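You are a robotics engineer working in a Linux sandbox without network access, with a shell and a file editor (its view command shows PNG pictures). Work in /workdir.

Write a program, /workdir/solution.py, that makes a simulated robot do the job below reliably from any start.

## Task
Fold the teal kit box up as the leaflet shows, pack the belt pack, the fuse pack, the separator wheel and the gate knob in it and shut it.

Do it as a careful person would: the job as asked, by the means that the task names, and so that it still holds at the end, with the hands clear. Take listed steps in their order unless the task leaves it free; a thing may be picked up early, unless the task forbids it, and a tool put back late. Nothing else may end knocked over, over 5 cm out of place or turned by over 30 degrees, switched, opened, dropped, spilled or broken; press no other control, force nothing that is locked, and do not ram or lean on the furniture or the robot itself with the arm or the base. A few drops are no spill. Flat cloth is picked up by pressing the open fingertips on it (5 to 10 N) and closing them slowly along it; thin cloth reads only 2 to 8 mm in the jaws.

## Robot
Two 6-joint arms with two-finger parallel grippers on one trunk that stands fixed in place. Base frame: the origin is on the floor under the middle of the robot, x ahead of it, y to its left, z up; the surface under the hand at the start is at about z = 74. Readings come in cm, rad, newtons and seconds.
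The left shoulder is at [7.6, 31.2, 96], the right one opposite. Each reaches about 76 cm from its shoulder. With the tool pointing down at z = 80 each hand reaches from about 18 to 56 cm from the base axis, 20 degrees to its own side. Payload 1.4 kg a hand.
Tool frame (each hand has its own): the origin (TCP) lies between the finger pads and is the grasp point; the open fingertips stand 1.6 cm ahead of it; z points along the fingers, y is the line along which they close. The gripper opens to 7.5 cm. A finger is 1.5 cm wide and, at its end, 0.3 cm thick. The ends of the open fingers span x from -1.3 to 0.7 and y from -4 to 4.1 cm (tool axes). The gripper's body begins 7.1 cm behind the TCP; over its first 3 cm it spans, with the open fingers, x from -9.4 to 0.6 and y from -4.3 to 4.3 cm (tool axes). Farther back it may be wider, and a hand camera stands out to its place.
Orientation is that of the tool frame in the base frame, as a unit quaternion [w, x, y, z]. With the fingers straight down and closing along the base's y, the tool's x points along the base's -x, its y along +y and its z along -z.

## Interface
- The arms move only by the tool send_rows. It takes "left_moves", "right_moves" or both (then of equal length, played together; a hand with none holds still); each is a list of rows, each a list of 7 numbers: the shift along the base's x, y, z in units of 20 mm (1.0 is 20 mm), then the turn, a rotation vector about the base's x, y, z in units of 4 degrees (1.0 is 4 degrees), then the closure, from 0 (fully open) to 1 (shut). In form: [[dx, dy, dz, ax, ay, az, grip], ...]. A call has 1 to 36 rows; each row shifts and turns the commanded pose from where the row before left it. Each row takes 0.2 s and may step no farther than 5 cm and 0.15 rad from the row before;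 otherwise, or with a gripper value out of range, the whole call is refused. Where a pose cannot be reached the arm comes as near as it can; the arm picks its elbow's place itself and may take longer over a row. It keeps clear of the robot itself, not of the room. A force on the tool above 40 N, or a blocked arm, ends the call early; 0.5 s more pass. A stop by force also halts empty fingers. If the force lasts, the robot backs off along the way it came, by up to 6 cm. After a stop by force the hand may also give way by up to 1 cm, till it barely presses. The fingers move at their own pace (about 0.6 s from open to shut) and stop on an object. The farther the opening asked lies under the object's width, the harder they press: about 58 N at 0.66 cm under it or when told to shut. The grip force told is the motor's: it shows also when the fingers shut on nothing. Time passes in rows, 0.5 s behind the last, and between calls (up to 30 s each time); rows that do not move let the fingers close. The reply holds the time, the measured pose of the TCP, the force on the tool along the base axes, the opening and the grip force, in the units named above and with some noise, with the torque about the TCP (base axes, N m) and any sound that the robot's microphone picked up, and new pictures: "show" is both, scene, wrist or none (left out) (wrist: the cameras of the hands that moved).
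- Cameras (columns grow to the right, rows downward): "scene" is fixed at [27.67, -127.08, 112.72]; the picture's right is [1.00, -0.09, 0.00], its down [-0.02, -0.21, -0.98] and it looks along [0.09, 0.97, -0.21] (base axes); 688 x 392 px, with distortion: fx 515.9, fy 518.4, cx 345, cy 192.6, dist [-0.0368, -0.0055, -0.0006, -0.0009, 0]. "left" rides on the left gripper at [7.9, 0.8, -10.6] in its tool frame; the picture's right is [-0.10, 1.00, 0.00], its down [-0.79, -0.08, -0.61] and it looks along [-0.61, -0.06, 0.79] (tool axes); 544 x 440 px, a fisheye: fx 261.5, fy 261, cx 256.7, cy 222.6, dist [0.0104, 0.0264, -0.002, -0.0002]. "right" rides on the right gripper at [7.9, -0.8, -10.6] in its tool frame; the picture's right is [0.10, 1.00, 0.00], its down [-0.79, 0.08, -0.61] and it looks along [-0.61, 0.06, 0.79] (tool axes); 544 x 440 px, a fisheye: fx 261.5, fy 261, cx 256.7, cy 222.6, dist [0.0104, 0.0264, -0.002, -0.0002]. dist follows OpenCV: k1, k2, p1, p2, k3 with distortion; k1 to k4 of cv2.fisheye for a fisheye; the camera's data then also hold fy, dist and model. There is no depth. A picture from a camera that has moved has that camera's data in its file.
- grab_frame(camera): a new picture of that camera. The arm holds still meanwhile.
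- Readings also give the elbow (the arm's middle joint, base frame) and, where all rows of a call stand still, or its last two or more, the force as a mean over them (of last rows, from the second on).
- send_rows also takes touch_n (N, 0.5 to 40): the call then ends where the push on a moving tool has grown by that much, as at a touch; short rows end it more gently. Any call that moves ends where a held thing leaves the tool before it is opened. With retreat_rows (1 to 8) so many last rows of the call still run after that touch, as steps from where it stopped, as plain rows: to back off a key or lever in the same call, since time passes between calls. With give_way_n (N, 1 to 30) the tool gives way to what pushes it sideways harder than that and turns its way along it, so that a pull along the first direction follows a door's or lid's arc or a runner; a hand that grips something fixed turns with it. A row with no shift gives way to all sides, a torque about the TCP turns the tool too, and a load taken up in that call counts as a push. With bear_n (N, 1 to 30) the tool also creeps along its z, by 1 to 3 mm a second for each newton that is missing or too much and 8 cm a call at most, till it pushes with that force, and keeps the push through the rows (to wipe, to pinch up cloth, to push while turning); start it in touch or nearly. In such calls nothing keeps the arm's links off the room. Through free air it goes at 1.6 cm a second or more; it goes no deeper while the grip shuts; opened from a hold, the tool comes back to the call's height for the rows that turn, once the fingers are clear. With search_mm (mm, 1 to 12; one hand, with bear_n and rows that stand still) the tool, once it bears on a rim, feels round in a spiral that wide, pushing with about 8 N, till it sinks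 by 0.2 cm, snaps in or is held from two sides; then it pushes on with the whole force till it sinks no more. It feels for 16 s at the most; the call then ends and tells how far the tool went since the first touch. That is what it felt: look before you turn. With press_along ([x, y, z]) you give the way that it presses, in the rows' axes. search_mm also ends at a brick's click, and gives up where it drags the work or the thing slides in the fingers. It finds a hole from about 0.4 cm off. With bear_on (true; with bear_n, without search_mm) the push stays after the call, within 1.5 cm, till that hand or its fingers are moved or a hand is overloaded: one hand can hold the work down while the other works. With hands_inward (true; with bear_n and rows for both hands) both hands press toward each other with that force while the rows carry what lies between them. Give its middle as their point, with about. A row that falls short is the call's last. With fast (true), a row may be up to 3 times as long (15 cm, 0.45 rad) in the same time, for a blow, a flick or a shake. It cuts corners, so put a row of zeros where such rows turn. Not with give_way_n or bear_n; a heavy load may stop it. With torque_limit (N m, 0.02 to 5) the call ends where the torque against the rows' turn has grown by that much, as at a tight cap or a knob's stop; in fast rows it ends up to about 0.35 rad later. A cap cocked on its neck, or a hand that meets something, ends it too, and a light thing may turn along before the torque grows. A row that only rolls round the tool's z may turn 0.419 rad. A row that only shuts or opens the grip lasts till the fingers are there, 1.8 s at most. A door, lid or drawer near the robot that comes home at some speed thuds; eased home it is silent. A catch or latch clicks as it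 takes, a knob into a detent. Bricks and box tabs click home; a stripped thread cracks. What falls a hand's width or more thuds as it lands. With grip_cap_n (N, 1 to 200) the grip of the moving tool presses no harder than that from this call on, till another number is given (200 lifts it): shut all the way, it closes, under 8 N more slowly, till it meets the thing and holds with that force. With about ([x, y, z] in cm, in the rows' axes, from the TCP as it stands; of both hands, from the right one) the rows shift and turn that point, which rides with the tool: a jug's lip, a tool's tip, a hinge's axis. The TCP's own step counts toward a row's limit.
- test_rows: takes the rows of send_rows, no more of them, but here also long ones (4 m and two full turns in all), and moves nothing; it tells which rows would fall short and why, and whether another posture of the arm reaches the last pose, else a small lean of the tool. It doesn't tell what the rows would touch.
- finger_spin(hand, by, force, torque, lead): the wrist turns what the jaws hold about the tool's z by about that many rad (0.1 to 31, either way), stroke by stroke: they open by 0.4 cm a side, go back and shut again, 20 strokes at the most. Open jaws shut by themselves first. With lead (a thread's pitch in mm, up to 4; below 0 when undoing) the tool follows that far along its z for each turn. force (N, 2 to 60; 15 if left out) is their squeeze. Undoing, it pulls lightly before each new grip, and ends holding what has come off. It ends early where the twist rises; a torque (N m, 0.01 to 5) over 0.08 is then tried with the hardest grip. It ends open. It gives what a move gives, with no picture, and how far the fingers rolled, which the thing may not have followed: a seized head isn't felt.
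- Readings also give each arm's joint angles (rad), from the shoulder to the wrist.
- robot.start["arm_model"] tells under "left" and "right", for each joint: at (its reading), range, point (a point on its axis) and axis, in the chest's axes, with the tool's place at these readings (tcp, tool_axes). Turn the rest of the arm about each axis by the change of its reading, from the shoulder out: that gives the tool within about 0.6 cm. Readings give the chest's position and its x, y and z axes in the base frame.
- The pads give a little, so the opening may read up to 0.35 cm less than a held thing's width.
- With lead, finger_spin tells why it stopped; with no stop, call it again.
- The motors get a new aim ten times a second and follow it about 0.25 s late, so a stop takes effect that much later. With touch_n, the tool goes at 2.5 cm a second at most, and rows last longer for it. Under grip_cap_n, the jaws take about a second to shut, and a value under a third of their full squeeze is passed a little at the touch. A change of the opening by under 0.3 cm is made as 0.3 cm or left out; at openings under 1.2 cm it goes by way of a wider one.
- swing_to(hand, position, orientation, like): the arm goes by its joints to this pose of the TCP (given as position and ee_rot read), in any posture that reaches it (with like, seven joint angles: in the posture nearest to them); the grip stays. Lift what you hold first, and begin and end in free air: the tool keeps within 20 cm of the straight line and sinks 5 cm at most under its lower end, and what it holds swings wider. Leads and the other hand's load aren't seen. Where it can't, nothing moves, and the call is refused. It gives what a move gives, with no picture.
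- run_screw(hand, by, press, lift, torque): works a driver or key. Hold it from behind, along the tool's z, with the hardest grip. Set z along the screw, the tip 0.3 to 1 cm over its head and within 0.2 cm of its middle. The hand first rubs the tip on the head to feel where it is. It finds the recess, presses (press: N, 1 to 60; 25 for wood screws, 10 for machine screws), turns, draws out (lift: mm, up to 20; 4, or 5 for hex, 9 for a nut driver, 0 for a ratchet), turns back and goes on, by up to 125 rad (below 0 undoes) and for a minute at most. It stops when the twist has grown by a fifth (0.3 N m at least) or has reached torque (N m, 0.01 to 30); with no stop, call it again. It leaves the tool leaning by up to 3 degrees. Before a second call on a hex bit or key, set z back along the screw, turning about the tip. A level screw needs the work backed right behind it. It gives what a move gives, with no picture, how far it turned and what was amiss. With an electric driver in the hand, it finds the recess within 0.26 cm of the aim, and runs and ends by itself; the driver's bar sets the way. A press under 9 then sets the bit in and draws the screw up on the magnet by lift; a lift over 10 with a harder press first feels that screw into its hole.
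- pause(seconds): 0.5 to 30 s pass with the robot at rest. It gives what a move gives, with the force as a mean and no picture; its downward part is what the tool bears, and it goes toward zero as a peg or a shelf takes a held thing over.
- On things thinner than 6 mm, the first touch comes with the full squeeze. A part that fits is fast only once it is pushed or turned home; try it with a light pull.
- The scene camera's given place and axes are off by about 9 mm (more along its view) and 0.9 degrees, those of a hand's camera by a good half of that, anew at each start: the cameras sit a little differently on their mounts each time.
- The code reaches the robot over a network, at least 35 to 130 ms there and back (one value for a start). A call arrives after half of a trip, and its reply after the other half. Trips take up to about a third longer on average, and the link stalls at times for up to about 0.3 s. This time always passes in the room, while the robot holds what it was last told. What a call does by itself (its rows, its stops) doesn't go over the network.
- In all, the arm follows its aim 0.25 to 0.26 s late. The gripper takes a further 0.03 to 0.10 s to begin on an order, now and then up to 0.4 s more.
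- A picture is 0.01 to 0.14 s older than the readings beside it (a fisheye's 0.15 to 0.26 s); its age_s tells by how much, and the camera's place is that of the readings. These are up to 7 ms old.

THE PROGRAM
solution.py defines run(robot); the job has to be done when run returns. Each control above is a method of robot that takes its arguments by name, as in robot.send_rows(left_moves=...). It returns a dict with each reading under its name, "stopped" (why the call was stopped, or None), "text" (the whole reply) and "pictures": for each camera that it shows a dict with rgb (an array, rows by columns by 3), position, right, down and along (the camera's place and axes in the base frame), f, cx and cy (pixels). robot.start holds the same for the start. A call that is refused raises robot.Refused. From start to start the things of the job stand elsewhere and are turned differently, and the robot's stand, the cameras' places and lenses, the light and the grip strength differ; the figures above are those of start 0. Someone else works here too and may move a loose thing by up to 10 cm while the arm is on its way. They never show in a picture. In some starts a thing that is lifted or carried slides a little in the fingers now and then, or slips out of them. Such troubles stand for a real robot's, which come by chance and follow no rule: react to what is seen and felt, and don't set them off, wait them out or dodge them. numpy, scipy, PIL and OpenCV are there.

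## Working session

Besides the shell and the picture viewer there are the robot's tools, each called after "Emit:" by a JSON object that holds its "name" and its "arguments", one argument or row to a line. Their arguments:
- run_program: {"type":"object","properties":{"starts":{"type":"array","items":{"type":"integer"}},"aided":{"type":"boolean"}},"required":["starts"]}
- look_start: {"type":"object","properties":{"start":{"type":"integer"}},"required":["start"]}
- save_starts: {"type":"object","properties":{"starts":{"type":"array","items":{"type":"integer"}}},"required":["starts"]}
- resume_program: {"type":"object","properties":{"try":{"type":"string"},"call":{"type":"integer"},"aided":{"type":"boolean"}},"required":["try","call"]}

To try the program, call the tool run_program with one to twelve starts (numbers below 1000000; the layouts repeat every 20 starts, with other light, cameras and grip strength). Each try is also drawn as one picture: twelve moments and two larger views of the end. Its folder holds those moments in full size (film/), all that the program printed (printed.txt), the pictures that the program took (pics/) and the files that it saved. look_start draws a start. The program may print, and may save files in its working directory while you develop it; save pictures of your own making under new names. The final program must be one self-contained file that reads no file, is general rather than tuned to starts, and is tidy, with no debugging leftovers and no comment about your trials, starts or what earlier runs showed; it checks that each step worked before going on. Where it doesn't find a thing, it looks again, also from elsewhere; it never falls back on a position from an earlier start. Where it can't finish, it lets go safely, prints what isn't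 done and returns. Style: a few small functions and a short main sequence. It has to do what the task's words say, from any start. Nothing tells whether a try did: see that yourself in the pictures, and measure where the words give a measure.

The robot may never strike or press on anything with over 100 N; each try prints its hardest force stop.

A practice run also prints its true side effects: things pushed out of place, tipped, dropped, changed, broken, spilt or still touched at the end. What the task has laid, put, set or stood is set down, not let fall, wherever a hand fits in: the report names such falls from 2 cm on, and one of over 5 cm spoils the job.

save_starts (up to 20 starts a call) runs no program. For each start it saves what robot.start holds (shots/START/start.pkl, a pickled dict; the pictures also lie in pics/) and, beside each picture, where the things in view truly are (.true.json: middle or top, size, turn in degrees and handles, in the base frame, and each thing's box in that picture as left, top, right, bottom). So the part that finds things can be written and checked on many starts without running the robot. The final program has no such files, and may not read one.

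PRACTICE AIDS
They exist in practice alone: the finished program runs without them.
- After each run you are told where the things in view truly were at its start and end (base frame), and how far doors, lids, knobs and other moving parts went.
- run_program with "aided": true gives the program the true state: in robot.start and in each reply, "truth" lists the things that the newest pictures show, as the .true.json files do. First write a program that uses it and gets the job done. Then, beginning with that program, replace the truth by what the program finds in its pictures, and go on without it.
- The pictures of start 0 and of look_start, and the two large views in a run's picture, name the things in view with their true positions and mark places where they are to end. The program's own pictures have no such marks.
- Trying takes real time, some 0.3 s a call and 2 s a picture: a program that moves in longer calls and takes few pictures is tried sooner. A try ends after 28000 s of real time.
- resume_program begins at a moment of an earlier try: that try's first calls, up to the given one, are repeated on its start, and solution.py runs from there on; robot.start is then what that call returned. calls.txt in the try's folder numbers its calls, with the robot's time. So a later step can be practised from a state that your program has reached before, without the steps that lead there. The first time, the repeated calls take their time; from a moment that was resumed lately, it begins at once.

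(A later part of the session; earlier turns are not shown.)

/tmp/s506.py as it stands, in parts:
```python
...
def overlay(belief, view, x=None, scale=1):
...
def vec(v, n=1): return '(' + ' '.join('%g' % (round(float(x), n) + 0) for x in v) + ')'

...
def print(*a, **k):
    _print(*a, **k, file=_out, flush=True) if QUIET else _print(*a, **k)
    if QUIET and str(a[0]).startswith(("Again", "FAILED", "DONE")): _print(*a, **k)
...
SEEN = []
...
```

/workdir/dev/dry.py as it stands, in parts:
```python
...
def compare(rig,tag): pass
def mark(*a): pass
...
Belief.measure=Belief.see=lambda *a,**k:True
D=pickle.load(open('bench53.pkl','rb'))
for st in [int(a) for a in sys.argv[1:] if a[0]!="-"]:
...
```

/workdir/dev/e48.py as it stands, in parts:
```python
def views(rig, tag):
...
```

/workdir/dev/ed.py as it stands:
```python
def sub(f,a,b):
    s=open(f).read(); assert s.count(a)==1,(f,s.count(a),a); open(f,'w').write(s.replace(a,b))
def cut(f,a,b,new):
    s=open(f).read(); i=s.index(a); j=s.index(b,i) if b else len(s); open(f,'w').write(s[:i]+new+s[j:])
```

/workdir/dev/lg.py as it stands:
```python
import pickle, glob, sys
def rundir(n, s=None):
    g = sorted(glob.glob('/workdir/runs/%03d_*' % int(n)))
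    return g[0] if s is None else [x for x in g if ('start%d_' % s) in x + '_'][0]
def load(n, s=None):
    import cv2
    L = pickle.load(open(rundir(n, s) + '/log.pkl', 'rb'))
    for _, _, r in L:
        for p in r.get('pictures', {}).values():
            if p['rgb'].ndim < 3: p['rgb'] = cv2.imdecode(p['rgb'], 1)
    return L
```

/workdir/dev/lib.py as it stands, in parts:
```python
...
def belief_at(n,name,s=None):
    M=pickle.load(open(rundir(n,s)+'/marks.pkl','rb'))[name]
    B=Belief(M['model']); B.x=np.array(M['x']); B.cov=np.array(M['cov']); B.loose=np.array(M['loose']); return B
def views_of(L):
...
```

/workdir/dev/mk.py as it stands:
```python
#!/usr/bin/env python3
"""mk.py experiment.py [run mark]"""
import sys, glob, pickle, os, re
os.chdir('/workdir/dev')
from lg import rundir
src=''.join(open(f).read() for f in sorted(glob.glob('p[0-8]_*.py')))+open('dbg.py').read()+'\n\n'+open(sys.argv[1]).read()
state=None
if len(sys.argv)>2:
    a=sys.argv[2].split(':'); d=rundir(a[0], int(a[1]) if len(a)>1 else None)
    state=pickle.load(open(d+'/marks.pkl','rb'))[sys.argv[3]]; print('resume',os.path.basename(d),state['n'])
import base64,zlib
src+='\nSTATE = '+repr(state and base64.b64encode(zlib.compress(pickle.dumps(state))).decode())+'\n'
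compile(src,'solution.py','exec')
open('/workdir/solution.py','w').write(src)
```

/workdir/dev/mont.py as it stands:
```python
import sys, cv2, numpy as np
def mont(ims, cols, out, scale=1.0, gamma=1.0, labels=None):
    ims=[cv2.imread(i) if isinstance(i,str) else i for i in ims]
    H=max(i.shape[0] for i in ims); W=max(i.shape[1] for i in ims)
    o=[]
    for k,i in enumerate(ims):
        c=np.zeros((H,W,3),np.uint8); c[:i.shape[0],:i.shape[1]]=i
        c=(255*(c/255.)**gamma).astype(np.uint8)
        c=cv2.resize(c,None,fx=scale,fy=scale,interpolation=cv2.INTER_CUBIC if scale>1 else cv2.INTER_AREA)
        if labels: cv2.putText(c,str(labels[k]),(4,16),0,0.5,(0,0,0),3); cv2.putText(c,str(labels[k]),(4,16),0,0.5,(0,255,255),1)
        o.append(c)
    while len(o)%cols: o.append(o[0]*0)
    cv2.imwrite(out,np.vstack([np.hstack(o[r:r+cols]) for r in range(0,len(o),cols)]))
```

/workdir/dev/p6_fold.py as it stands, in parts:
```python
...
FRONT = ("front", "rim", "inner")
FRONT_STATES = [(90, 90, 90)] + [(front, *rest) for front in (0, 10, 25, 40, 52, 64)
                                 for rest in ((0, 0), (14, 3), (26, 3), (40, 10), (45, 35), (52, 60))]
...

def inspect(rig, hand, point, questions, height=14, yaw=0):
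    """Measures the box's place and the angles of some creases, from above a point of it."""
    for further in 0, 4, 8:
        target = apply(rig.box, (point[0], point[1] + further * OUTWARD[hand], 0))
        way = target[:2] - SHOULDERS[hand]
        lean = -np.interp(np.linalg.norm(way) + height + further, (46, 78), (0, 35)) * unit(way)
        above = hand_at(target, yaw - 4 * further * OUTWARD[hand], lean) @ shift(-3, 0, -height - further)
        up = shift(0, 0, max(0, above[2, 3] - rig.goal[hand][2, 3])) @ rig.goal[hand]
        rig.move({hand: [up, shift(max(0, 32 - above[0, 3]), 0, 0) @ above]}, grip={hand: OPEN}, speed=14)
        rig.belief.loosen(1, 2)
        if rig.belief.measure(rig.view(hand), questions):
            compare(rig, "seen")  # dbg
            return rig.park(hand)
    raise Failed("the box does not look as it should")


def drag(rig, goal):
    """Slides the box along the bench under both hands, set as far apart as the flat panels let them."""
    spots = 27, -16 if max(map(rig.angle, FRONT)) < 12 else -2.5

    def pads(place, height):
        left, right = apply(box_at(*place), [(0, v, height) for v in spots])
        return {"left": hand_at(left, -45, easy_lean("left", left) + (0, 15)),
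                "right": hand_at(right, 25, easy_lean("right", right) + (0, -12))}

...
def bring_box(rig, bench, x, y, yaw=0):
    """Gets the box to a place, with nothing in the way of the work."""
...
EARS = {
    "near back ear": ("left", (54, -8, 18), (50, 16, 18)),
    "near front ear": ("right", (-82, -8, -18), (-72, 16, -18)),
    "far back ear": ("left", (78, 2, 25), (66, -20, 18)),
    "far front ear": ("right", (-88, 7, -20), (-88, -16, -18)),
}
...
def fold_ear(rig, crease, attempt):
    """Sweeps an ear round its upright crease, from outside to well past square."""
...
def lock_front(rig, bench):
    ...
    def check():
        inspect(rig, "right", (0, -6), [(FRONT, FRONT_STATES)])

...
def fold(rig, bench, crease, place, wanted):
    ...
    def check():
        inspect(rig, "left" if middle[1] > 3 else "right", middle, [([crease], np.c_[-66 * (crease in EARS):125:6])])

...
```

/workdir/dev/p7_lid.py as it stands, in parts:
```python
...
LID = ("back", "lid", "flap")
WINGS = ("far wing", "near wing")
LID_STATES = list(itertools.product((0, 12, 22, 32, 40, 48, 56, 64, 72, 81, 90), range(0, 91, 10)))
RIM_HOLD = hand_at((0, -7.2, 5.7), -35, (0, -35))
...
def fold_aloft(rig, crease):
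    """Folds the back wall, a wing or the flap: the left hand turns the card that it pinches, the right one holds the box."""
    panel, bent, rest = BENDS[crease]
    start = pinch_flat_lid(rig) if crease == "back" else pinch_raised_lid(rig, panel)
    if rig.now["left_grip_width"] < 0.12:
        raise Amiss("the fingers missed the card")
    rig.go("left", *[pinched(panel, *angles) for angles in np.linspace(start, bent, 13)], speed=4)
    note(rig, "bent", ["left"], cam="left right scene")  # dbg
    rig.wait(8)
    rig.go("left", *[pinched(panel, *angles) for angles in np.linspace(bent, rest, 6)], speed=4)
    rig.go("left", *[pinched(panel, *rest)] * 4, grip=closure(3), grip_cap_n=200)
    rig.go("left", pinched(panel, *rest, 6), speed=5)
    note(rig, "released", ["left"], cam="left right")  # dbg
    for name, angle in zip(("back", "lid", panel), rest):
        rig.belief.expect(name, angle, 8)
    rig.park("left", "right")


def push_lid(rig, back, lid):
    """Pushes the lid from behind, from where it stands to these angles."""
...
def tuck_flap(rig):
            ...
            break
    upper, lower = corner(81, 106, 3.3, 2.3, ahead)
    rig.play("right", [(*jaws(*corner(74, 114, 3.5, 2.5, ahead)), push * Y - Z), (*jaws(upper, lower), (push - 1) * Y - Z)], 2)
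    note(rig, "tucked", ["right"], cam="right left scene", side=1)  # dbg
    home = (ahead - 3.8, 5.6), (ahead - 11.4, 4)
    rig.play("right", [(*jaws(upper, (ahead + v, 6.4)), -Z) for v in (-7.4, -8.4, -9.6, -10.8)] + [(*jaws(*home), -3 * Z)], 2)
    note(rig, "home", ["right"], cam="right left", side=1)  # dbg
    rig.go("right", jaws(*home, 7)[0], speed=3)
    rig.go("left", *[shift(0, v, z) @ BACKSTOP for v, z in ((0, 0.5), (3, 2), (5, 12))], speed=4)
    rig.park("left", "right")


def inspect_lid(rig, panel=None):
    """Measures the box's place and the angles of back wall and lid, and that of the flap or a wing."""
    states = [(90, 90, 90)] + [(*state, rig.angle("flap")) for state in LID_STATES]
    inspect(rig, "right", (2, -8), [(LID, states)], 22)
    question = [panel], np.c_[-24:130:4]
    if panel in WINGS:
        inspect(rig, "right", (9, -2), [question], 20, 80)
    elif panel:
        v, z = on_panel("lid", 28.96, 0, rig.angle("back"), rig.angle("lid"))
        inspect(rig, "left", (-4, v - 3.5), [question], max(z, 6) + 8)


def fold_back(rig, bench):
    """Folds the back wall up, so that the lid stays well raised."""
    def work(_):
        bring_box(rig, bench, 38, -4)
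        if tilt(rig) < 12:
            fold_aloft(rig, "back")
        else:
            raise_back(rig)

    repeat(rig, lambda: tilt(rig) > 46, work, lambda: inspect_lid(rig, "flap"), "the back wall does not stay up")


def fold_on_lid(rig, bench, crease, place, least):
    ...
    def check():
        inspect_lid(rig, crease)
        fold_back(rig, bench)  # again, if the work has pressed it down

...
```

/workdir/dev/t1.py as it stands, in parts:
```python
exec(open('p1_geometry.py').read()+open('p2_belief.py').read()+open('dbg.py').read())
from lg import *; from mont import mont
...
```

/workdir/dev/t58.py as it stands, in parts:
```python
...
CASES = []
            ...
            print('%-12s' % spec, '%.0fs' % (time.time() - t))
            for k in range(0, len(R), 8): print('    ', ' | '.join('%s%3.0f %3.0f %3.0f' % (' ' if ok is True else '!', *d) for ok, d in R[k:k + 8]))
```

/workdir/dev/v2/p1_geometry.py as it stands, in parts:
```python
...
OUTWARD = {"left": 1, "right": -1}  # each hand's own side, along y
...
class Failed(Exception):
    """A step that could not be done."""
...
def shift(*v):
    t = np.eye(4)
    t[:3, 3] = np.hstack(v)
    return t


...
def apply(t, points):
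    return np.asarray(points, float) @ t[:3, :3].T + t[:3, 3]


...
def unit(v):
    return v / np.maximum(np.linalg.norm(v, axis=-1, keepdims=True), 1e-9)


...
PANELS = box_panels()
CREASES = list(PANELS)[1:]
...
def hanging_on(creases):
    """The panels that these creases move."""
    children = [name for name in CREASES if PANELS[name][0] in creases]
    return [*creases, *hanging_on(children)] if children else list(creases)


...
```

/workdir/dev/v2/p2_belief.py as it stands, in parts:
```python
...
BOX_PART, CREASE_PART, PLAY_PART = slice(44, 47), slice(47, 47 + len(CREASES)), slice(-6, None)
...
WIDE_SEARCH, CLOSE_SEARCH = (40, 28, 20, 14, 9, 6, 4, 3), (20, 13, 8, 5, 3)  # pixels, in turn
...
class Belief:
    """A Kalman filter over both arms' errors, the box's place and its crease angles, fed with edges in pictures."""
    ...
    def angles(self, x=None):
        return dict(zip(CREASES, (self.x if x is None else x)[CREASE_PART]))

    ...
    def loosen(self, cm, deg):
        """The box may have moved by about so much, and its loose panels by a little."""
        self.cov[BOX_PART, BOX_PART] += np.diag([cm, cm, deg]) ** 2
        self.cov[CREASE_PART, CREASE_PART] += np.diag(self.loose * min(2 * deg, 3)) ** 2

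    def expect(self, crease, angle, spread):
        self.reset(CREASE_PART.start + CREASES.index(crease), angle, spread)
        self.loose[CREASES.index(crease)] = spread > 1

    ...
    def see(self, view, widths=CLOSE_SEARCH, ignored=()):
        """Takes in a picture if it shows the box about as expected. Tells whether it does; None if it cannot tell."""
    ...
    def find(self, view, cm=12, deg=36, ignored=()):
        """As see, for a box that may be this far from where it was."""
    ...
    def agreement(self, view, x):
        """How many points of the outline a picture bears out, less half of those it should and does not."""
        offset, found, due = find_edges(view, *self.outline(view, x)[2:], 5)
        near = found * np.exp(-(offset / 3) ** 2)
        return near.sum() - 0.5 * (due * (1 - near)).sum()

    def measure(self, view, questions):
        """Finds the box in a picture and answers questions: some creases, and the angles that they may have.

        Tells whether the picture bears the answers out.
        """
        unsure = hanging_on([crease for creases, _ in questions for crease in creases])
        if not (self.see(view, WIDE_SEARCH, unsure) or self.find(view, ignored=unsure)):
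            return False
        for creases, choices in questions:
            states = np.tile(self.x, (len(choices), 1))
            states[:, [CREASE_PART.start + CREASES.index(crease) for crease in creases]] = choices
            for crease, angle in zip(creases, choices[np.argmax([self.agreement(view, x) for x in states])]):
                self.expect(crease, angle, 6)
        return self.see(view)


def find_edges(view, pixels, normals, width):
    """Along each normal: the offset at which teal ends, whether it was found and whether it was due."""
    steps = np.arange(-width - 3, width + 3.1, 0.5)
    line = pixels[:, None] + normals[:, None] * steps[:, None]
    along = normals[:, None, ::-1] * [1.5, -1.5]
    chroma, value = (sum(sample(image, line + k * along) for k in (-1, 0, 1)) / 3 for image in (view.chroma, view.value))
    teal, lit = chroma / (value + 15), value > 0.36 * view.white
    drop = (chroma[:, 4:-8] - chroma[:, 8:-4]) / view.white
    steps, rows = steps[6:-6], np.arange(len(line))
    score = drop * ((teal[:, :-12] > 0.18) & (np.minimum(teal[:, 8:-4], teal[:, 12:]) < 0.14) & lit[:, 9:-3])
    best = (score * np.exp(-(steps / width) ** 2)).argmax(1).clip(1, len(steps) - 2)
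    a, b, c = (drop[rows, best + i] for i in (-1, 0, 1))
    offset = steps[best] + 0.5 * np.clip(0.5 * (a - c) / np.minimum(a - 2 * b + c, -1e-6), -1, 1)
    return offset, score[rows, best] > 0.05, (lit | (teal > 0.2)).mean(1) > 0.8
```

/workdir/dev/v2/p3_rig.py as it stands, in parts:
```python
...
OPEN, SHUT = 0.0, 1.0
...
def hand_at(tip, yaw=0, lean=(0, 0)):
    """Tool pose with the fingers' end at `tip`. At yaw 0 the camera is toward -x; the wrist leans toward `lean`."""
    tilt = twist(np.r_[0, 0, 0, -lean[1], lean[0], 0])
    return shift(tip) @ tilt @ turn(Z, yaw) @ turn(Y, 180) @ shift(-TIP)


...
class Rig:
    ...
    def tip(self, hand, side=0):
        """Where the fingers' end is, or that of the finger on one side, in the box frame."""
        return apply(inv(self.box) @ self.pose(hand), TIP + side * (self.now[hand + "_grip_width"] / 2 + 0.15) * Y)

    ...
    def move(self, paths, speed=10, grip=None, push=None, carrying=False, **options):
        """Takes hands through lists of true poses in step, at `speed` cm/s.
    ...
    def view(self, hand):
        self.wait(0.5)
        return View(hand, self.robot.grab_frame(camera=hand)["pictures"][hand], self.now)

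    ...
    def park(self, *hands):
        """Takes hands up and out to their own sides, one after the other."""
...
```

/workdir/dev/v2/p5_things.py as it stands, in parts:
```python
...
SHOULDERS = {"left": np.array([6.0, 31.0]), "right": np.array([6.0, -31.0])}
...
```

View /tmp/a.png

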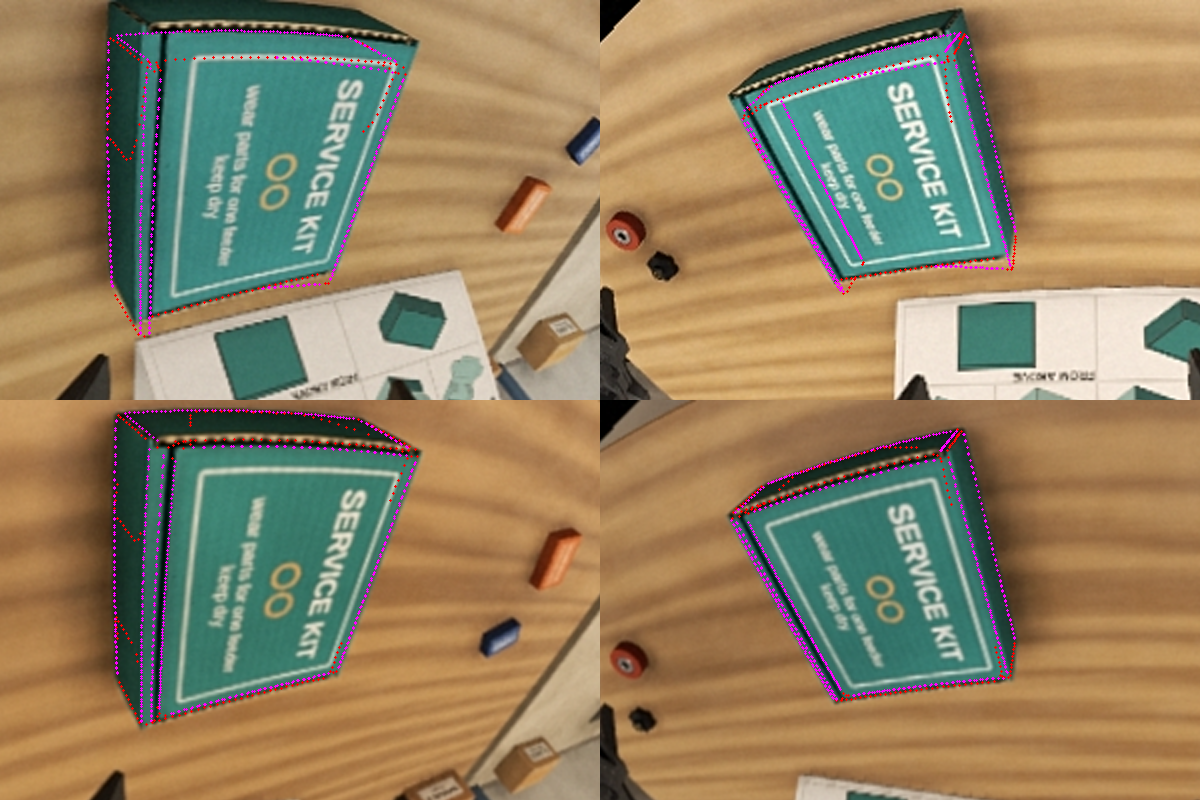

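```bash
cd /workdir/dev; python3 - <<'EOF'
from ed import *
cut('p2_belief.py', '    def measure(self, view, questions):', '\n\ndef find_edges', '''    def measure(self, views, questions):
        """Finds the box in pictures and answers questions: some creases, and the angles that they may have.

        Tells whether the pictures bear the answers out.
        """
        unsure = hanging_on([crease for creases, _ in questions for crease in creases])
        if not (any([self.see(view, WIDE_SEARCH, unsure) for view in views]) or self.find(views[0], ignored=unsure)):
            return False
        for creases, choices in questions:
            states = np.tile(self.x, (len(choices), 1))
            states[:, [CREASE_PART.start + CREASES.index(crease) for crease in creases]] = choices
            scores = [sum(self.agreement(view, x) for view in views) for x in states]
            for crease, angle in zip(creases, choices[np.argmax(scores)]):
                self.expect(crease, angle, 6)
        verdicts = [self.see(view) for view in views]
        return any(verdicts) and False not in verdicts
''')
cut('p6_fold.py', 'def inspect(rig, hand', 'def drag(', '''def way_to_look(rig, hand, further, point, height=14, aside=0):
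    """A hand's way up and over to where it looks down at a point of the box, or so much `further` off."""
    target = apply(rig.box, (point[0], point[1] + further * OUTWARD[hand], 0))
    way = target[:2] - SHOULDERS[hand]
    lean = (0, aside * OUTWARD[hand]) - np.interp(np.linalg.norm(way) + height + further, (46, 78), (0, 35)) * unit(way)
    above = hand_at(target, -4 * further * OUTWARD[hand], lean) @ shift(-3, 0, -height - further)
    return shift(0, 0, max(0, above[2, 3] - rig.goal[hand][2, 3])) @ rig.goal[hand], shift(max(0, 32 - above[0, 3]), 0, 0) @ above


def inspect(rig, questions, spots):
    """Measures the box's place and the angles of some creases, as one hand or both look down at spots of it."""
    for further in 0, 4, 8:
        rig.move({hand: way_to_look(rig, hand, further, *spot) for hand, spot in spots.items()}, grip=dict.fromkeys(spots, OPEN), speed=14)
        rig.belief.loosen(1, 2)
        if rig.belief.measure([rig.view(hand) for hand in spots], questions):
            compare(rig, "seen")  # dbg
            return rig.park(*spots)
    raise Failed("the box does not look as it should")


''')
sub('p6_fold.py', 'inspect(rig, "right", (0, -6), [(FRONT, FRONT_STATES)])', 'inspect(rig, [(FRONT, FRONT_STATES)], {"right": [(0, -6)]})')
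sub('p6_fold.py', '''inspect(rig, "left" if middle[1] > 3 else "right", middle, [([crease], np.c_[-66 * (crease in EARS):125:6])])''',
 '''inspect(rig, [([crease], np.c_[-66 * (crease in EARS):125:6])], {"left" if middle[1] > 3 else "right": [middle]})''')
sub('p7_lid.py', 'LID_STATES = list(itertools.product((0, 12, 22, 32, 40, 48, 56, 64, 72, 81, 90), range(0, 91, 10)))',
 'LID_STATES = [(90, 90, 90), *itertools.product((0, 12, 22, 32, 40, 48, 56, 64, 72, 81, 90), range(0, 91, 10), (-14, 20, 54))]')
cut('p7_lid.py', 'def inspect_lid(', 'def fold_back(', '''def inspect_lid(rig, panel=None):
    """Measures from both sides the box's place and the angles of back wall, lid and flap, and of a wing if one is named."""
    questions = [(LID, LID_STATES), (["flap"], np.c_[90:-25:-6])] + [([panel], np.c_[-24:130:6])] * (panel in WINGS)
    inspect(rig, questions, {"right": [(2, 4), 28, 12], "left": [(0, 14), 31, -10]})


''')
sub('p7_lid.py', 'lambda: inspect_lid(rig, "flap"), "the back', 'lambda: inspect_lid(rig), "the back')
sub('p7_lid.py', '''for v, z in ((0, 0.5), (3, 2), (5, 12))], speed=4)
''', '''for v, z in ((0, 0.5), (3, 2), (5, 12))], speed=4)
    for crease in LID:
        rig.belief.expect(crease, 90, 8)
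''')
EOF
grep -n "inspect(" p*.py; sed -n '/def headroom/,/def withdraw/p' p3_rig.py | head -8
```

```text
p6_fold.py:50:def inspect(rig, questions, spots):
p6_fold.py:368:        inspect(rig, [(FRONT, FRONT_STATES)], {"right": [(0, -6)]})
p6_fold.py:400:        inspect(rig, [([crease], np.c_[-66 * (crease in EARS):125:6])], {"left" if middle[1] > 3 else "right": [middle]})
p7_lid.py:161:    inspect(rig, questions, {"right": [(2, 4), 28, 12], "left": [(0, 14), 31, -10]})
    def headroom(self, hand):
        """The height at which a hand passes over the card. The right hand keeps to the box's front half."""
        _, v, z = edge_points(self.belief.angles()).T
        return max(8.5, z[(v < 0) | (hand == "left")].max() + 2.5)

    def park(self, *hands):
        """Takes hands up and out to their own sides, one after the other."""
        for hand in hands:
```

```bash
cd /workdir/dev; python3 - <<'EOF'
from ed import *
sub('p7_lid.py', '''    for crease in LID:
        rig.belief.expect(crease, 90, 8)
    rig.park("left", "right")
''', '''    rig.park("left", "right")
    for crease in LID:
        rig.belief.expect(crease, 90, 8)
''')
sub('dry.py', "D=pickle.load", '''if "-fail" in sys.argv: Belief.measure=(lambda c:lambda *a:next(c))(itertools.cycle((False,False,True)))
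D=pickle.load''')
EOF
./dry.py 3 12 -lid -fail 2>&1 | grep -i "inspect\|FAILED\|calls\|Again" | cut -c1-250; ./dry.py 5 -fail -dx=-4 -dy=6 2>&1 | grep -i "inspect\|FAILED\|calls\|Again" | cut -c1-250
```

```text
  back <lambda>:173>inspect_lid:161>inspect:53 rows 16 {'lim': (0, 6, 'left', 3)}
  back <lambda>:173>inspect_lid:161>inspect:53 rows 5 {'lim': (3, 2, 'left', 3)}
  back <lambda>:173>inspect_lid:161>inspect:57>park:183 rows 15 {'lim': (0, 6, 'right', 3)}
  far wing check:183>inspect_lid:161>inspect:53 rows 16 {'lim': (0, 6, 'left', 3)}
  far wing check:183>inspect_lid:161>inspect:53 rows 5 {'lim': (4, 2, 'left', 3)}
  far wing check:183>inspect_lid:161>inspect:57>park:183 rows 15 {'lim': (0, 8, 'right', 3)}
  near wing check:183>inspect_lid:161>inspect:53 rows 16 {'lim': (0, 6, 'left', 3)}
  near wing check:183>inspect_lid:161>inspect:53 rows 5 {'lim': (4, 2, 'left', 3)}
  near wing check:183>inspect_lid:161>inspect:57>park:183 rows 15 {'lim': (0, 8, 'right', 3)}
  flap check:183>inspect_lid:161>inspect:53 rows 16 {'lim': (0, 6, 'left', 3)}
  flap check:183>inspect_lid:161>inspect:53 rows 5 {'lim': (3, 2, 'left', 3)}
  flap check:183>inspect_lid:161>inspect:57>park:183 rows 15 {'lim': (0, 6, 'right', 3)}
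  flap check:184><lambda>:173>inspect_lid:161>inspect:53 rows 16 {'lim': (0, 6, 'left', 3)}
  flap check:184><lambda>:173>inspect_lid:161>inspect:53 rows 5 {'lim': (3, 2, 'left', 3)}
  flap check:184><lambda>:173>inspect_lid:161>inspect:57>park:183 rows 15 {'lim': (0, 6, 'right', 3)}
  calls 169
  calls 170
  back <lambda>:173>inspect_lid:161>inspect:53 rows 17 {'lim': (0, 6, 'left', 3), 'card': (-0.7, 0, 'left', 'flap')}
  back <lambda>:173>inspect_lid:161>inspect:53 rows 5 {'lim': (1, 0, 'left', 3)}
  back <lambda>:173>inspect_lid:161>inspect:57>park:183 rows 15 {'lim': (1, 6, 'right', 3)}
  back <lambda>:173>inspect_lid:161>inspect:57>park:183 rows 17 {'lim': (0, 0, 'left', 3), 'card': (-1.0, 16, 'left', 'flap')}
  far wing check:183>inspect_lid:161>inspect:53 rows 15 {'lim': (0, 6, 'left', 3)}
  far wing check:183>inspect_lid:161>inspect:57>park:183 rows 15 {'lim': (0, 6, 'right', 3)}
  near wing check:183>inspect_lid:161>inspect:53 rows 15 {'lim': (0, 6, 'left', 3)}
  near wing check:183>inspect_lid:161>inspect:57>park:183 rows 15 {'lim': (0, 6, 'right', 3)}
  flap check:183>inspect_lid:161>inspect:53 rows 17 {'lim': (0, 6, 'left', 3), 'card': (0.3, 0, 'left', 'flap')}
  flap check:183>inspect_lid:161>inspect:53 rows 5 {'lim': (1, 0, 'left', 3)}
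  flap check:183>inspect_lid:161>inspect:57>park:183 rows 15 {'lim': (1, 6, 'right', 3)}
  flap check:183>inspect_lid:161>inspect:57>park:183 rows 17 {'lim': (0, 0, 'left', 3), 'card': (-0.3, 16, 'left', 'flap')}
  flap check:184><lambda>:173>inspect_lid:161>inspect:53 rows 17 {'lim': (0, 6, 'left', 3)}
  flap check:184><lambda>:173>inspect_lid:161>inspect:57>park:183 rows 15 {'lim': (1, 6, 'right', 3)}
  tuck_flap shut:20><lambda>:20>inspect_lid:161>inspect:53 rows 17 {'lim': (0, 6, 'left', 3)}
  tuck_flap shut:20><lambda>:20>inspect_lid:161>inspect:57>park:183 rows 15 {'lim': (1, 6, 'right', 3)}
  calls 541
```

```bash
cd /workdir/dev; python3 - <<'EOF'
from ed import *
sub('p6_fold.py', '''    return shift(0, 0, max(0, above[2, 3] - rig.goal[hand][2, 3])) @ rig.goal[hand], shift(max(0, 32 - above[0, 3]), 0, 0) @ above
''', '''    return [shift(max(0, 32 - above[0, 3]), out * OUTWARD[hand], 0) @ above for out in (14 * (further == 0), 0)]
''')
sub('p6_fold.py', "A hand's way up and over to where", "A hand's way from its own side to where")
EOF
./dry.py 3 12 -fail 2>&1 | grep -i "inspect\|FAILED\|calls\|Again" | cut -c1-250 | head -30;  echo; ./dry.py 5 2>&1 | grep -i "inspect\|FAILED\|calls\|Again" | cut -c1-250
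```

```text
  back <lambda>:173>inspect_lid:161>inspect:57>park:183 rows 15 {'lim': (0, 6, 'right', 3)}
  far wing check:183>inspect_lid:161>inspect:57>park:183 rows 15 {'lim': (0, 8, 'right', 3)}
  near wing check:183>inspect_lid:161>inspect:57>park:183 rows 15 {'lim': (0, 8, 'right', 3)}
  flap check:183>inspect_lid:161>inspect:57>park:183 rows 15 {'lim': (0, 6, 'right', 3)}
  flap check:184><lambda>:173>inspect_lid:161>inspect:57>park:183 rows 15 {'lim': (0, 6, 'right', 3)}
  tuck_flap shut:20><lambda>:20>inspect_lid:161>inspect:57>park:183 rows 15 {'lim': (0, 6, 'right', 3)}
  calls 472
  calls 482

  back <lambda>:173>inspect_lid:161>inspect:57>park:183 rows 17 {'lim': (0, 8, 'left', 3)}
  far wing check:183>inspect_lid:161>inspect:57>park:183 rows 19 {'lim': (0, 10, 'left', 3)}
  near wing check:183>inspect_lid:161>inspect:57>park:183 rows 19 {'lim': (0, 10, 'left', 3)}
  flap check:183>inspect_lid:161>inspect:57>park:183 rows 17 {'lim': (0, 8, 'left', 3)}
  flap check:184><lambda>:173>inspect_lid:161>inspect:57>park:183 rows 17 {'lim': (0, 8, 'left', 3)}
  tuck_flap shut:20><lambda>:20>inspect_lid:161>inspect:57>park:183 rows 17 {'lim': (0, 8, 'left', 3)}
  calls 459
```

```bash
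cd /workdir/dev; grep -h '!' ../runs/089*/out.txt ../runs/09[01]*/out.txt | cut -c1-160 | head; cat > t60.py <<'EOF'
from t58 import *
def job2(a):
    i, wrong = a
    run, st, tag, C, T = CASES[i]; B = belief_at(run, tag, st); B.loosen(1, 2); k = i % 8
    for c in *FRONT, "near front ear", "far front ear": B.expect(c, 90, 0.5)
    if k >= 5:
        for w, t in zip(WINGS, T[3:]): B.expect(w, t, 3)
    if (k == 7) != wrong and (k >= 6):
        for c in LID: B.expect(c, 90, 8)
    panel = {3: WINGS[0], 4: WINGS[1]}.get(k)
    if wrong and panel: B.expect(panel, 0, 1.1)
    if wrong and k in (0, 1, 2, 5):
        for c, x in zip(LID, (43, 13, 0) if k != 2 else (0, 0, 65)): B.expect(c, x, 8)
    ok = B.measure([C['R2'], C['L2']], [(LID, LID_STATES), (["flap"], np.c_[90:-25:-6])] + [([panel], np.c_[-24:130:6])] * (panel in WINGS))
    return ok, np.array([B.angles()[k] for k in LID + WINGS]) - T
if __name__ == '__main__':
    with Pool(2) as P:
        for wrong in False, True:
            R = P.map(job2, [(i, wrong) for i in range(len(CASES))])
            for k in range(0, len(R), 8): print(' ', '|'.join('%s%2.0f %2.0f %2.0f %2.0f %2.0f' % (' ' if ok else '!', *d) for ok, d in R[k:k + 8]))
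            print()
EOF
OMP_NUM_THREADS=1 OPENBLAS_NUM_THREADS=1 python3 t60.py
```

```text
   -1  1  0 -0 -0| -1  1 -2 -0 -1| -0 -0  1  0  1| -1  0 -1 -0 -1| -5  2 -3  0  1|  1 -1  1  0  0| -0  0 -0  0  1|  1 -2 -15  0  0
   -1  1 -0 -0 -0| -1  1 -2 -1 -1| -0 -0  0  1  1| -1  1 -1 -0 -1|  1 -1 -0  0  1|  1 -1  0  0  1|  0 -0 -0 -0  1|  1 -1 -17 -0  0
   -1  1  0 -0 -0| -1  2 -2 -1 -1|  0 -1  0 -0  0|  0 -1 -0  1 -2| -1  1 -1  1  1|  1 -1 -0  1  1|  0 -0 -0  1  1|  1 -1 -16  0  0

   -1  1  0 -0 -0| -1  1 -2 -0 -1| -0 -0  1  0  1|!-3 -3 33 -23 -0| -5  2 -3  0  1|  1 -1  1  0  0| -0  0 -0  0  1|  1 -0 -15 -0  0
   -1  1 -0 -0 -0| -1  2 -2 -1 -1|  0 -0  1  1  1| -0  0 -1 -0 -1|  1 -1 -0  0  1|  1 -1  0  0  1|  0 -0 -0 -0  1|  1 -1 -16 -0  0
   -1  1  0 -0 -0| -1  2 -2 -1 -1|  0 -1  1 -0  1|  0 -1 -0  1 -2|  1 -2  1  2  1|  1 -1 -0  1  1|  0 -0 -0  1  1| -0 14 -16  0  0
```

```bash
cd /workdir/dev; python3 - <<'EOF'
from ed import *
cut('p7_lid.py', 'def inspect_lid(', 'def fold_back(', '''def inspect_lid(rig, *panels):
    """Measures from both sides the box's place, the angles of back wall and lid, and those of the flap or wings named."""
    questions = [(LID, LID_STATES)] + [([panel], np.c_[-24:130:6]) for panel in panels]
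    inspect(rig, questions, {"right": [(2, 4), 28, 12], "left": [(0, 14), 31, -10]})


''')
sub('p7_lid.py', 'lambda: inspect_lid(rig), "the back', 'lambda: inspect_lid(rig, "flap"), "the back')
sub('p7_lid.py', 'inspect_lid(rig, crease)', 'inspect_lid(rig, "flap", crease)')
sub('p5_things.py', 'inspect_lid(rig)', 'inspect_lid(rig, "flap")')
sub('t60.py', '''[(LID, LID_STATES), (["flap"], np.c_[90:-25:-6])] + [([panel], np.c_[-24:130:6])] * (panel in WINGS))''', '''[(LID, LID_STATES)] + [([p], np.c_[-24:130:6]) for p in ["flap"] * (k < 7) + [panel] * bool(panel)])''')
EOF
OMP_NUM_THREADS=1 OPENBLAS_NUM_THREADS=1 python3 t60.py; ./mk.py all.py
```

```text
   -1  1  0 -0 -0| -1  1 -2 -0 -1| -0 -0  1  0  1| -1  0 -1 -0 -1| -5  2 -3  0  1|  1 -1  1  0  0| -0  0 -0  0  1|  1 -2  3  0  0
   -1  1 -0 -0 -0| -1  1 -2 -1 -1| -0 -0  0  1  1| -1  1 -1 -0 -1|  1 -1 -0  0  1|  1 -1  0  0  1|  0 -0 -0 -0  1|  1 -1  2 -0  0
   -1  1  0 -0 -0| -1  2 -2 -1 -1|  0 -1  0 -0  0|  0 -1 -0  1 -2| -1  1 -1  1  1|  1 -1 -0  1  1|  0 -0 -0  1  1|  1 -1  2 -0  0

   -1  1  0 -0 -0| -1  1 -2 -0 -1| -0 -0  1  0  1|!-3 -3 33 -23 -0| -5  2 -3  0  1|  1 -1  1  0  0| -0  0 -0  0  1|  1 -0  3 -0  0
   -1  1 -0 -0 -0| -1  2 -2 -1 -1|  0 -0  1  1  1| -0  0 -1 -0 -1|  1 -1 -0  0  1|  1 -1  0  0  1|  0 -0 -0 -0  1|  1 -1  2 -0  0
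   -1  1  0 -0 -0| -1  2 -2 -1 -1|  0 -1  1 -0  1|  0 -1 -0  1 -2|  1 -2  1  2  1|  1 -1 -0  1  1|  0 -0 -0  1  1| -0 14  2  0  0
```

```bash
cd /workdir/runs; sed -n '14,54p' 088_start132/out.txt | cut -c1-230; for d in 081_* 083_* 084_* 088_*; do echo $d $(grep -E "^ *[0-9]+ up " $d/out.txt | head -1 | sed 's/.*| //'); done
```

```text
102 lifted     r (12.7 -1.2 4.4) off (-0.4 -0.2 0.1) F (12 0 5)
107 over       r (8.6 -1 3.7) off (0.6 0 0.2) F (2 -2 2) | fasi=111 (39 -11 -1 0)
109 over       r (7.9 -1.1 3.5) off (-0.2 -0.1 0) F (4 1 -1) | fasi=124 (39 -11 -1 0)
117 down 2     r (6.5 -1.2 2.2) off (0.2 -0.2 0.3) F (5 -1 16) | fabaea=-30 fafrea=-30 fasi=148 (39 -11 -1 0)
119 bent       r (6.4 -1.2 2) off (0.1 -0.2 0.1) F (0 -2 11) | fabaea=-50 fafrea=-50 fasi=152 (39 -11 -1 0)
126 seen     t 181 box (38.8 -11.5 -2) true (39 -10.8 -1) | fasi 90/91 fafrea -25/-25 fabaea -25/-25 | 129/126 98/107 197/207
@ far_side 127
142 dragged  t 203 box (47.4 -11.7 1) true (47.7 -11 2) |  | 289/298 264/266 301/313
157 down       l (-16.9 1.6 -0.1) off (-0.7 0.6 0.3) F (2 0 15)
162 slid 2     l (-15 1.4 0.1) off (0.2 0.4 0.4) F (-9 6 5)
164 edge       l (-14.8 1.4 0.7) off (0.3 0.4 -0.4) F (-4 -5 -3)
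166 lifted     l (-12.7 1.7 4.3) off (0.2 0.7 0) F (-12 6 3)
171 over       l (-9 1.1 3.5) off (-1 0.1 0) F (-6 2 1) | nesi=98 fabaea=-25 fafrea=-25 fasi=90 (47.8 -10.9 1 0)
173 over       l (-8.7 1.1 3.5) off (-0.7 0.1 0) F (-9 5 0) | nesi=103 (47.8 -10.9 1 0)
175 over       l (-7.6 1 3.8) off (0.5 0 0.3) F (-7 3 1) | nesi=121 (47.8 -10.9 1 0)
181 down -2    l (-6 1 2.6) off (0.5 0 0.5) F (-5 4 12) | nebaea=-23 nesi=145 nefrea=-23 (47.8 -10.9 1 0)
183 bent       l (-6 1 2.5) off (0.5 0 0.4) F (-3 2 11) | nebaea=-28 nefrea=-28 (47.8 -10.9 1 0)
190 seen     t 280 box (46.5 -12.2 -1.6) true (46.8 -11.4 -1) | nesi 87/86 nefrea -13/-13 nebaea -13/-12 | 127/121 202/232 393/399
@ near_side 191
206 dragged  t 300 box (47.9 -11.5 0.1) true (48.2 -11 1) |  | 286/301 263/288 294/319
220 ear        l (-8.9 3.7 0.8) off (-0.4 0.4 -0.2) F (9 -2 0) | nebaea=172 nesi=78 nefrea=-13 (48.2 -11 1 0)
227 seen     t 345 box (48 -11.5 0.4) true (48.2 -11 1) | nesi 78/78 nebaea 89/87 | 363/324 386/318 415/345
@ near_back_ear 228
240 ear        r (-9.4 -3.6 1) off (-0.9 -0.3 0) F (5 0 -2) | nebaea=89 nesi=88 nefrea=18 (48.2 -11 1 0)
247 seen     t 390 box (47.9 -11.7 0.1) true (48.2 -11 1) | nesi 88/75 nefrea 18/94 nebaea 89/94 | 183/227 283/305 290/330
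@ near_front_ear 248
265 dragged  t 416 box (36.6 -8.7 -0.4) true (37.1 -8.1 0) | nesi 88/87 nefrea 18/95 nebaea 89/93 | 249/314 238/235 276/329
278 ear        l (9 3.2 1.6) off (0.5 -0.2 0.6) F (-6 3 3) | fabaea=172 fasi=79 (37.1 -8.1 0 0)
285 seen     t 460 box (36.9 -8.6 -0.1) true (37.1 -8.1 0) | nefrea 18/95 nebaea 89/88 fasi 79/80 fabaea 89/88 | 123/137 164/176 213/228
@ far_back_ear 286
298 ear        r (8.6 -3.3 1.1) off (0 0 0.1) F (-4 -1 2) | fabaea=88 fafrea=168 fasi=71 (37 -8.1 0 0)
305 seen     t 506 box (36.7 -8.6 -0.7) true (37 -8.1 0) | nefrea 18/96 fasi 73/73 fafrea 87/87 | 97/145 148/155 171/191
@ far_front_ear 306
318 nudge      r (9.4 -7.5 3.2) off (-0.6 -0.5 -0.3) F (9 -1 -2) | fafrea=87 fasi=92 (36.8 -8.3 -1 0)
323 nudge      r (-9.8 -7.6 3.4) off (0.2 -0.6 -0.1) F (-8 -3 2) | nesi=92 (37.3 -8.4 1 0)
330 down       r (0.1 -20.8 0) off (0.1 -0.2 0.3) F (0 0 12)
336 slid 3     r (0.1 -19.4 0) off (0.1 0.2 0.4) F (-3 -6 9)
338 edge       r (0.2 -19.3 0.9) off (0.2 0.3 -0.3) F (2 -10 -3)
340 lifted     r (0.2 -17.1 4.7) off (0.2 0.2 -0.1) F (0 -8 2)
344 up         r (-0.1 -8.5 9.2) off (-0.1 0 0.2) F (-2 -4 3) | nesi=39 nefrea=74 fr=58 in=13 ri=50 (37.4 -8.4 1 0)
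346 over       r (-0.1 -3.3 6.6) off (-0.1 0.7 1) F (0 0 12) | nesi=76 nefrea=124 fr=91 ri=63 fafrea=96 fasi=89 (37.4 -8.4 1 0)
081_start44 fr=75 ri=31 in=7 nesi=88 (36.4 -9.1 0 0)
081_start53 nesi=87 fr=76 ri=26 in=11 (36.3 -8.9 0 0)
081_start57 in=9 ri=30 fr=74 nesi=88 (37.6 -8.7 1 0)
081_start59 nesi=88 fr=75 ri=29 in=10 (38.6 -8.9 1 0)
081_start62 in=8 nesi=87 ri=27 fr=77 (38.3 -8.9 2 0)
081_start64 fr=76 ri=28 in=10 nesi=88 (36.4 -9 0 0)
083_start123 nesi=88 fr=73 ri=31 in=11 (38.6 -9.1 3 0)
083_start125 nesi=86 fr=71 ri=36 in=8 (36.8 -8.9 0 0)
084_start125
088_start125 nesi=88 fr=76 ri=28 in=11 (36.3 -9 0 0)
088_start132 nesi=39 nefrea=74 fr=58 in=13 ri=50 (37.4 -8.4 1 0)
088_start136 ri=26 fr=75 in=10 nesi=87 (37.2 -8.6 4 0)
```

```bash
cd /workdir/dev; cat > t61.py <<'EOF'
from lib import *
V=[v for v in views_of(load(88,132)) if 228<=v.i<=250]
print([(v.i,v.hand) for v in V])
B=belief_at(88,'near_back_ear',132); v=V[-1]
B.loosen(1,2); print(B.see(v,WIDE_SEARCH,['near front ear']),SEEN, {k:round(a) for k,a in B.angles().items() if abs(a)>2})
i=CREASE_PART.start+CREASES.index('near front ear'); x=B.x.copy(); out=[]
for a in range(-66,125,6): x[i]=a; out.append((a,round(B.agreement(v,x))))
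print(out)
x[i]=18
B2=belief_at(88,'near_front_ear',132)
ims=[u.picture['rgb'][...,::-1] for u in V[-3:]]
big=[overlay(B,v,x,2)[:440,200:1016],overlay(B2,v,None,2)[:440,200:1016]]
cv2.imwrite('/tmp/a.png',np.vstack([np.hstack(ims),np.hstack(big)]))
EOF
python3 t61.py
```

```text
[(231, 'left'), (238, 'right'), (241, 'right'), (247, 'right')]
True ['383/385'] {'near side': 87, 'near front ear': -12, 'near back ear': 88, 'far side': 90, 'far front ear': -25, 'far back ear': -25}
[(-66, 379), (-60, 373), (-54, 372), (-48, 372), (-42, 371), (-36, 371), (-30, 370), (-24, 370), (-18, 370), (-12, 370), (-6, 374), (0, 391), (6, 383), (12, 389), (18, 408), (24, 388), (30, 382), (36, 380), (42, 379), (48, 378), (54, 377), (60, 377), (66, 377), (72, 377), (78, 376), (84, 376), (90, 380), (96, 389), (102, 384), (108, 380), (114, 377), (120, 377)]
```

View /tmp/a.png

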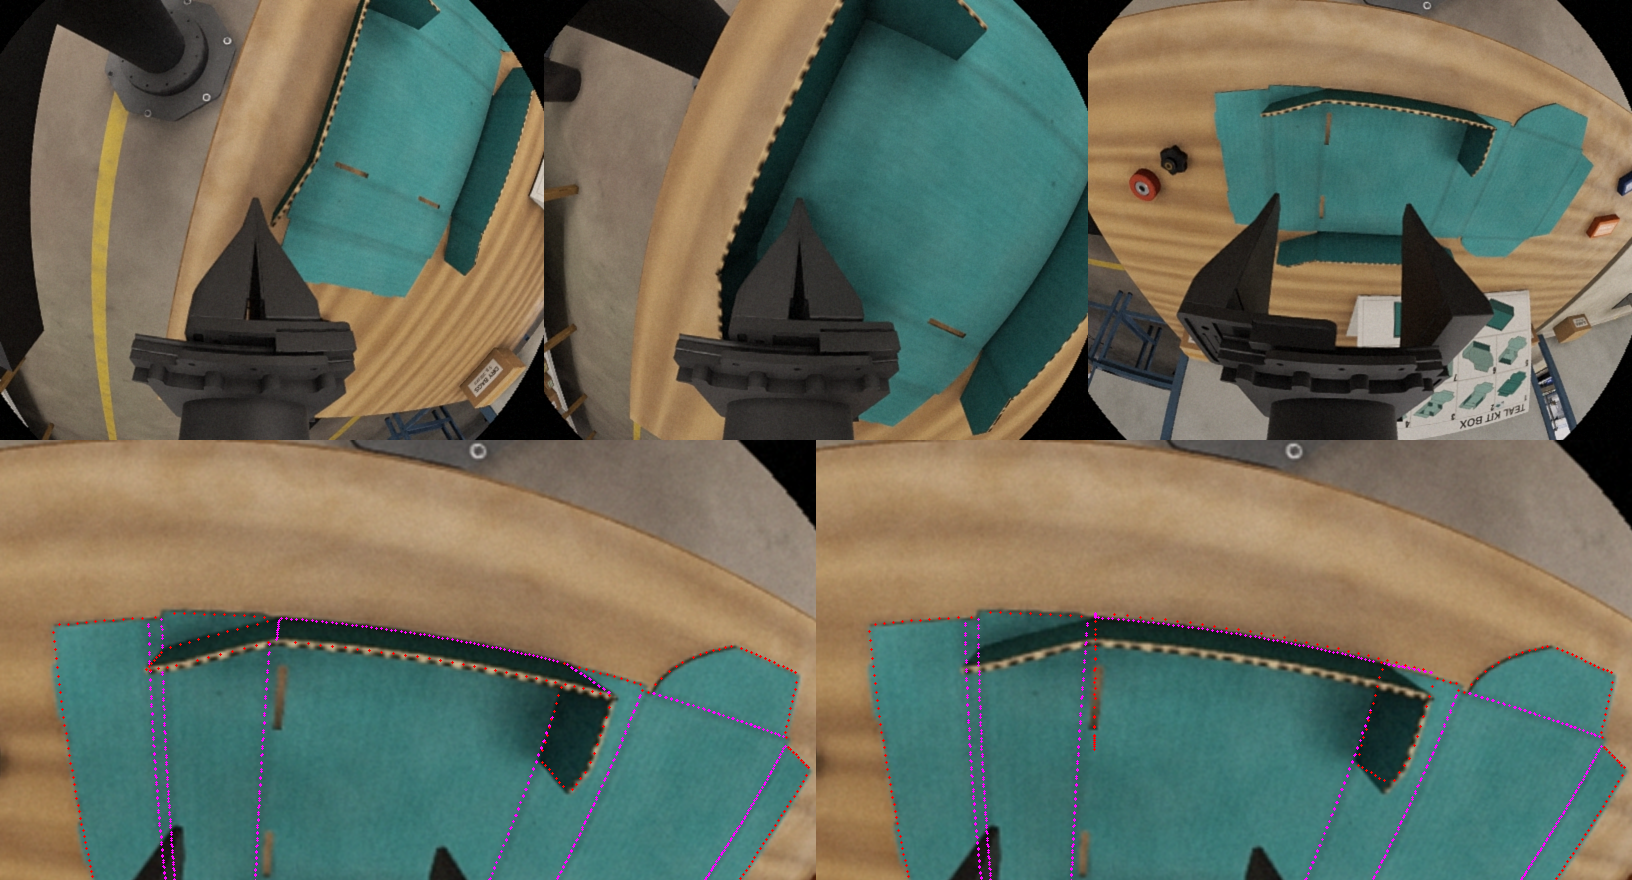

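```bash
cd /workdir/dev; cat > t62.py <<'EOF'
from lib import *
from multiprocessing import Pool
import sys
RUNS=[(81,s) for s in (44,53,57,59,62,64)]+[(83,123),(83,125),(88,125),(88,132),(88,136)]
def job(a):
    run,st=a; V=views_of(load(run,st)); M=pickle.load(open(rundir(run,st)+'/marks.pkl','rb')); out=[]
    for ear in EARS:
        tag=ear.replace(' ','_'); v=[v for v in V if v.i<=M[tag]['n']][-1]; side=PANELS[ear][0]; T=M[tag]['angles']; r=[]
        for prior in 73,88:
            for joint in 0,1:
                B=belief_at(run,tag,st); B.expect(side,prior,1.5); B.expect(ear,-15,3); B.loosen(1,2)
                q=[([side,ear],list(itertools.product(range(66,100,5),range(-66,125,6))))] if joint else [([ear],np.c_[-66:125:6])]
                ok=B.measure([v],q); A=B.angles(); r.append('%s%3.0f %3.0f'%(' ' if ok else '!',A[side]-T[side],A[ear]-T[ear]))
        out.append('%3.0f %3.0f:'%(T[side],T[ear])+''.join(r))
    return '%d %3d '%a+' |'.join(out)
with Pool(2) as P:
    for l in P.imap(job,RUNS): print(l)
EOF
time OMP_NUM_THREADS=1 OPENBLAS_NUM_THREADS=1 python3 t62.py
```

```text
81  44  84  88:  -1  -2  -1  -2  -1  -2  -1  -2 | 78  89:  -0   0  -0  -0  -0   0  -0   0 | 75  90:   0  -1   0  -1   1  -1   0  -1 | 77  89:  -0  -0   0  -0   0  -0   0  -0
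81  53  79  89:  -1  -1  -1  -1  -1  -1  -1  -1 | 78  89:   0  -0   0  -0   0  -0   0  -0 | 82  89:   1  -0   1  -0   1  -0   1  -0 | 80  89:  -0   0   0   0   0   0   0   0
81  57  82  89:  -0  -1  -0  -1  -0  -1  -0  -1 | 77  89:   0   0   0  -0   0  -0   1  -0 | 78  89:   0  -0   0  -0   0  -0   0  -0 | 79  90:  -0   1   0   0   0   0   0   0
81  59  82  89:  -0  -1  -0  -1  -0  -1  -0  -1 | 80  88:   0  -1   0  -1   0  -1   0  -1 | 82  90:   0  -1   0  -1   0  -1   0  -1 | 77  89:  -0   0   0   0   0   1   0   0
81  62  81  89:  -1  -1  -0  -1  -0  -1  -0  -1 | 77  89:   0   0   0   0   0   0   0   0 | 81  89:   0  -0   0  -0   0  -0   0  -0 | 79  89:  -0   0   0   0   0   0   0   0
81  64  84  89:  -0  -1  -0  -1  -0  -1  -0  -1 | 79  90:   0  -0   0  -0   0  -0   0  -0 | 81  90:   0  -1   0  -1   0  -1   0  -1 | 81  89:  -0   0   0   0   0   0   0   0
83 123  81  89:  -0  -1  -0  -1  -0  -1  -0  -1 | 80  89:   0  -0   0  -0   0  -0   0  -0 | 72  90:   0  -0   0  -0   0  -0   0  -0 | 73  90:   0   0   0   0   0   0   0   0
83 125  82  89:  -1  -2  -1  -1  -1  -2  -1  -2 | 77  89:   0  -0   0 -85   0  -1   1  -1 | 78  89:   0  -1   0  -1   0  -1   0  -1 | 75  89:   0   0   0   0   0   0   0   0
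88 125  82  86:  -1  -2  -1  -2  -1  -2  -1  -2 | 79  89:   0  -1   0 -91   0  -1   0 -91 | 77  89:   0  -1   0  -1   1  -1   0  -1 | 80  88:   0   0   0  -0   0   0   0  -0
88 132  78  89:  -1  -2  -1  -2  -1  -2  -1  -2 | 88  18:  -0  -0  -0  -0  -0  -0  -0  -0 | 79  89:   0  -0   1  -1   1  -1   1  -1 | 73  87:   0  -0   0  -0   1  -0   0  -0
88 136  80  89:  -1  -1  -0  -1  -0  -1  -0  -1 | 80  89:  -0  -0  -0  -0  -0  -0   0  -0 | 75  90:   0  -0   0  -0   1  -0   0  -0 | 76  90:  -0   1   0   1   0   0   0   1
real	3m31.107s
user	6m16.515s
sys	0m6.538s
```

```bash
cd /workdir/dev; cat > e50.py <<'EOF'
def views(rig, tag, ear):
    mark(rig, None, tag)
    s = 1 if "far" in ear else -1
    for hand, spots in ("right", [(9.5 * s, -6), (3 * s + 2, -6), (3 * s + 2, -1), (3 * s + 2, -13)]), ("left", [(9.5 * s, 11), (3 * s + 2, 11), (3 * s + 2, 4), (3 * s + 2, 16)]):
        for i, spot in enumerate(spots):
            rig.move({hand: way_to_look(rig, hand, 0, spot)[bool(i):]}, grip={hand: OPEN}, speed=14)
            rig.view(hand)
            print("V", tag, hand[0] + str(i), rig.robot.n, vec(rig.tip(hand)))
        rig.park(hand)
    A = rig.robot.angles
    print("T", tag, ear.replace(" ", "_"), A[PANELS[ear][0]], A[ear])
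    for k in ear, PANELS[ear][0]: rig.belief.expect(k, A[k], 2)

def main(rig, bench):
    views(rig, "a", "near front ear")
    fold_ear(rig, "near front ear", 0)
    views(rig, "b", "near front ear")
    bring_box(rig, bench, bench.far, -9)
    for i, ear in enumerate(["far back ear", "far front ear"]):
        views(rig, f"c{i}", ear)
        fold_ear(rig, ear, 0)
        views(rig, f"d{i}", ear)
EOF
./mk.py e50.py 088:132 near_front_ear
```

```text
resume 088_start132 248
```

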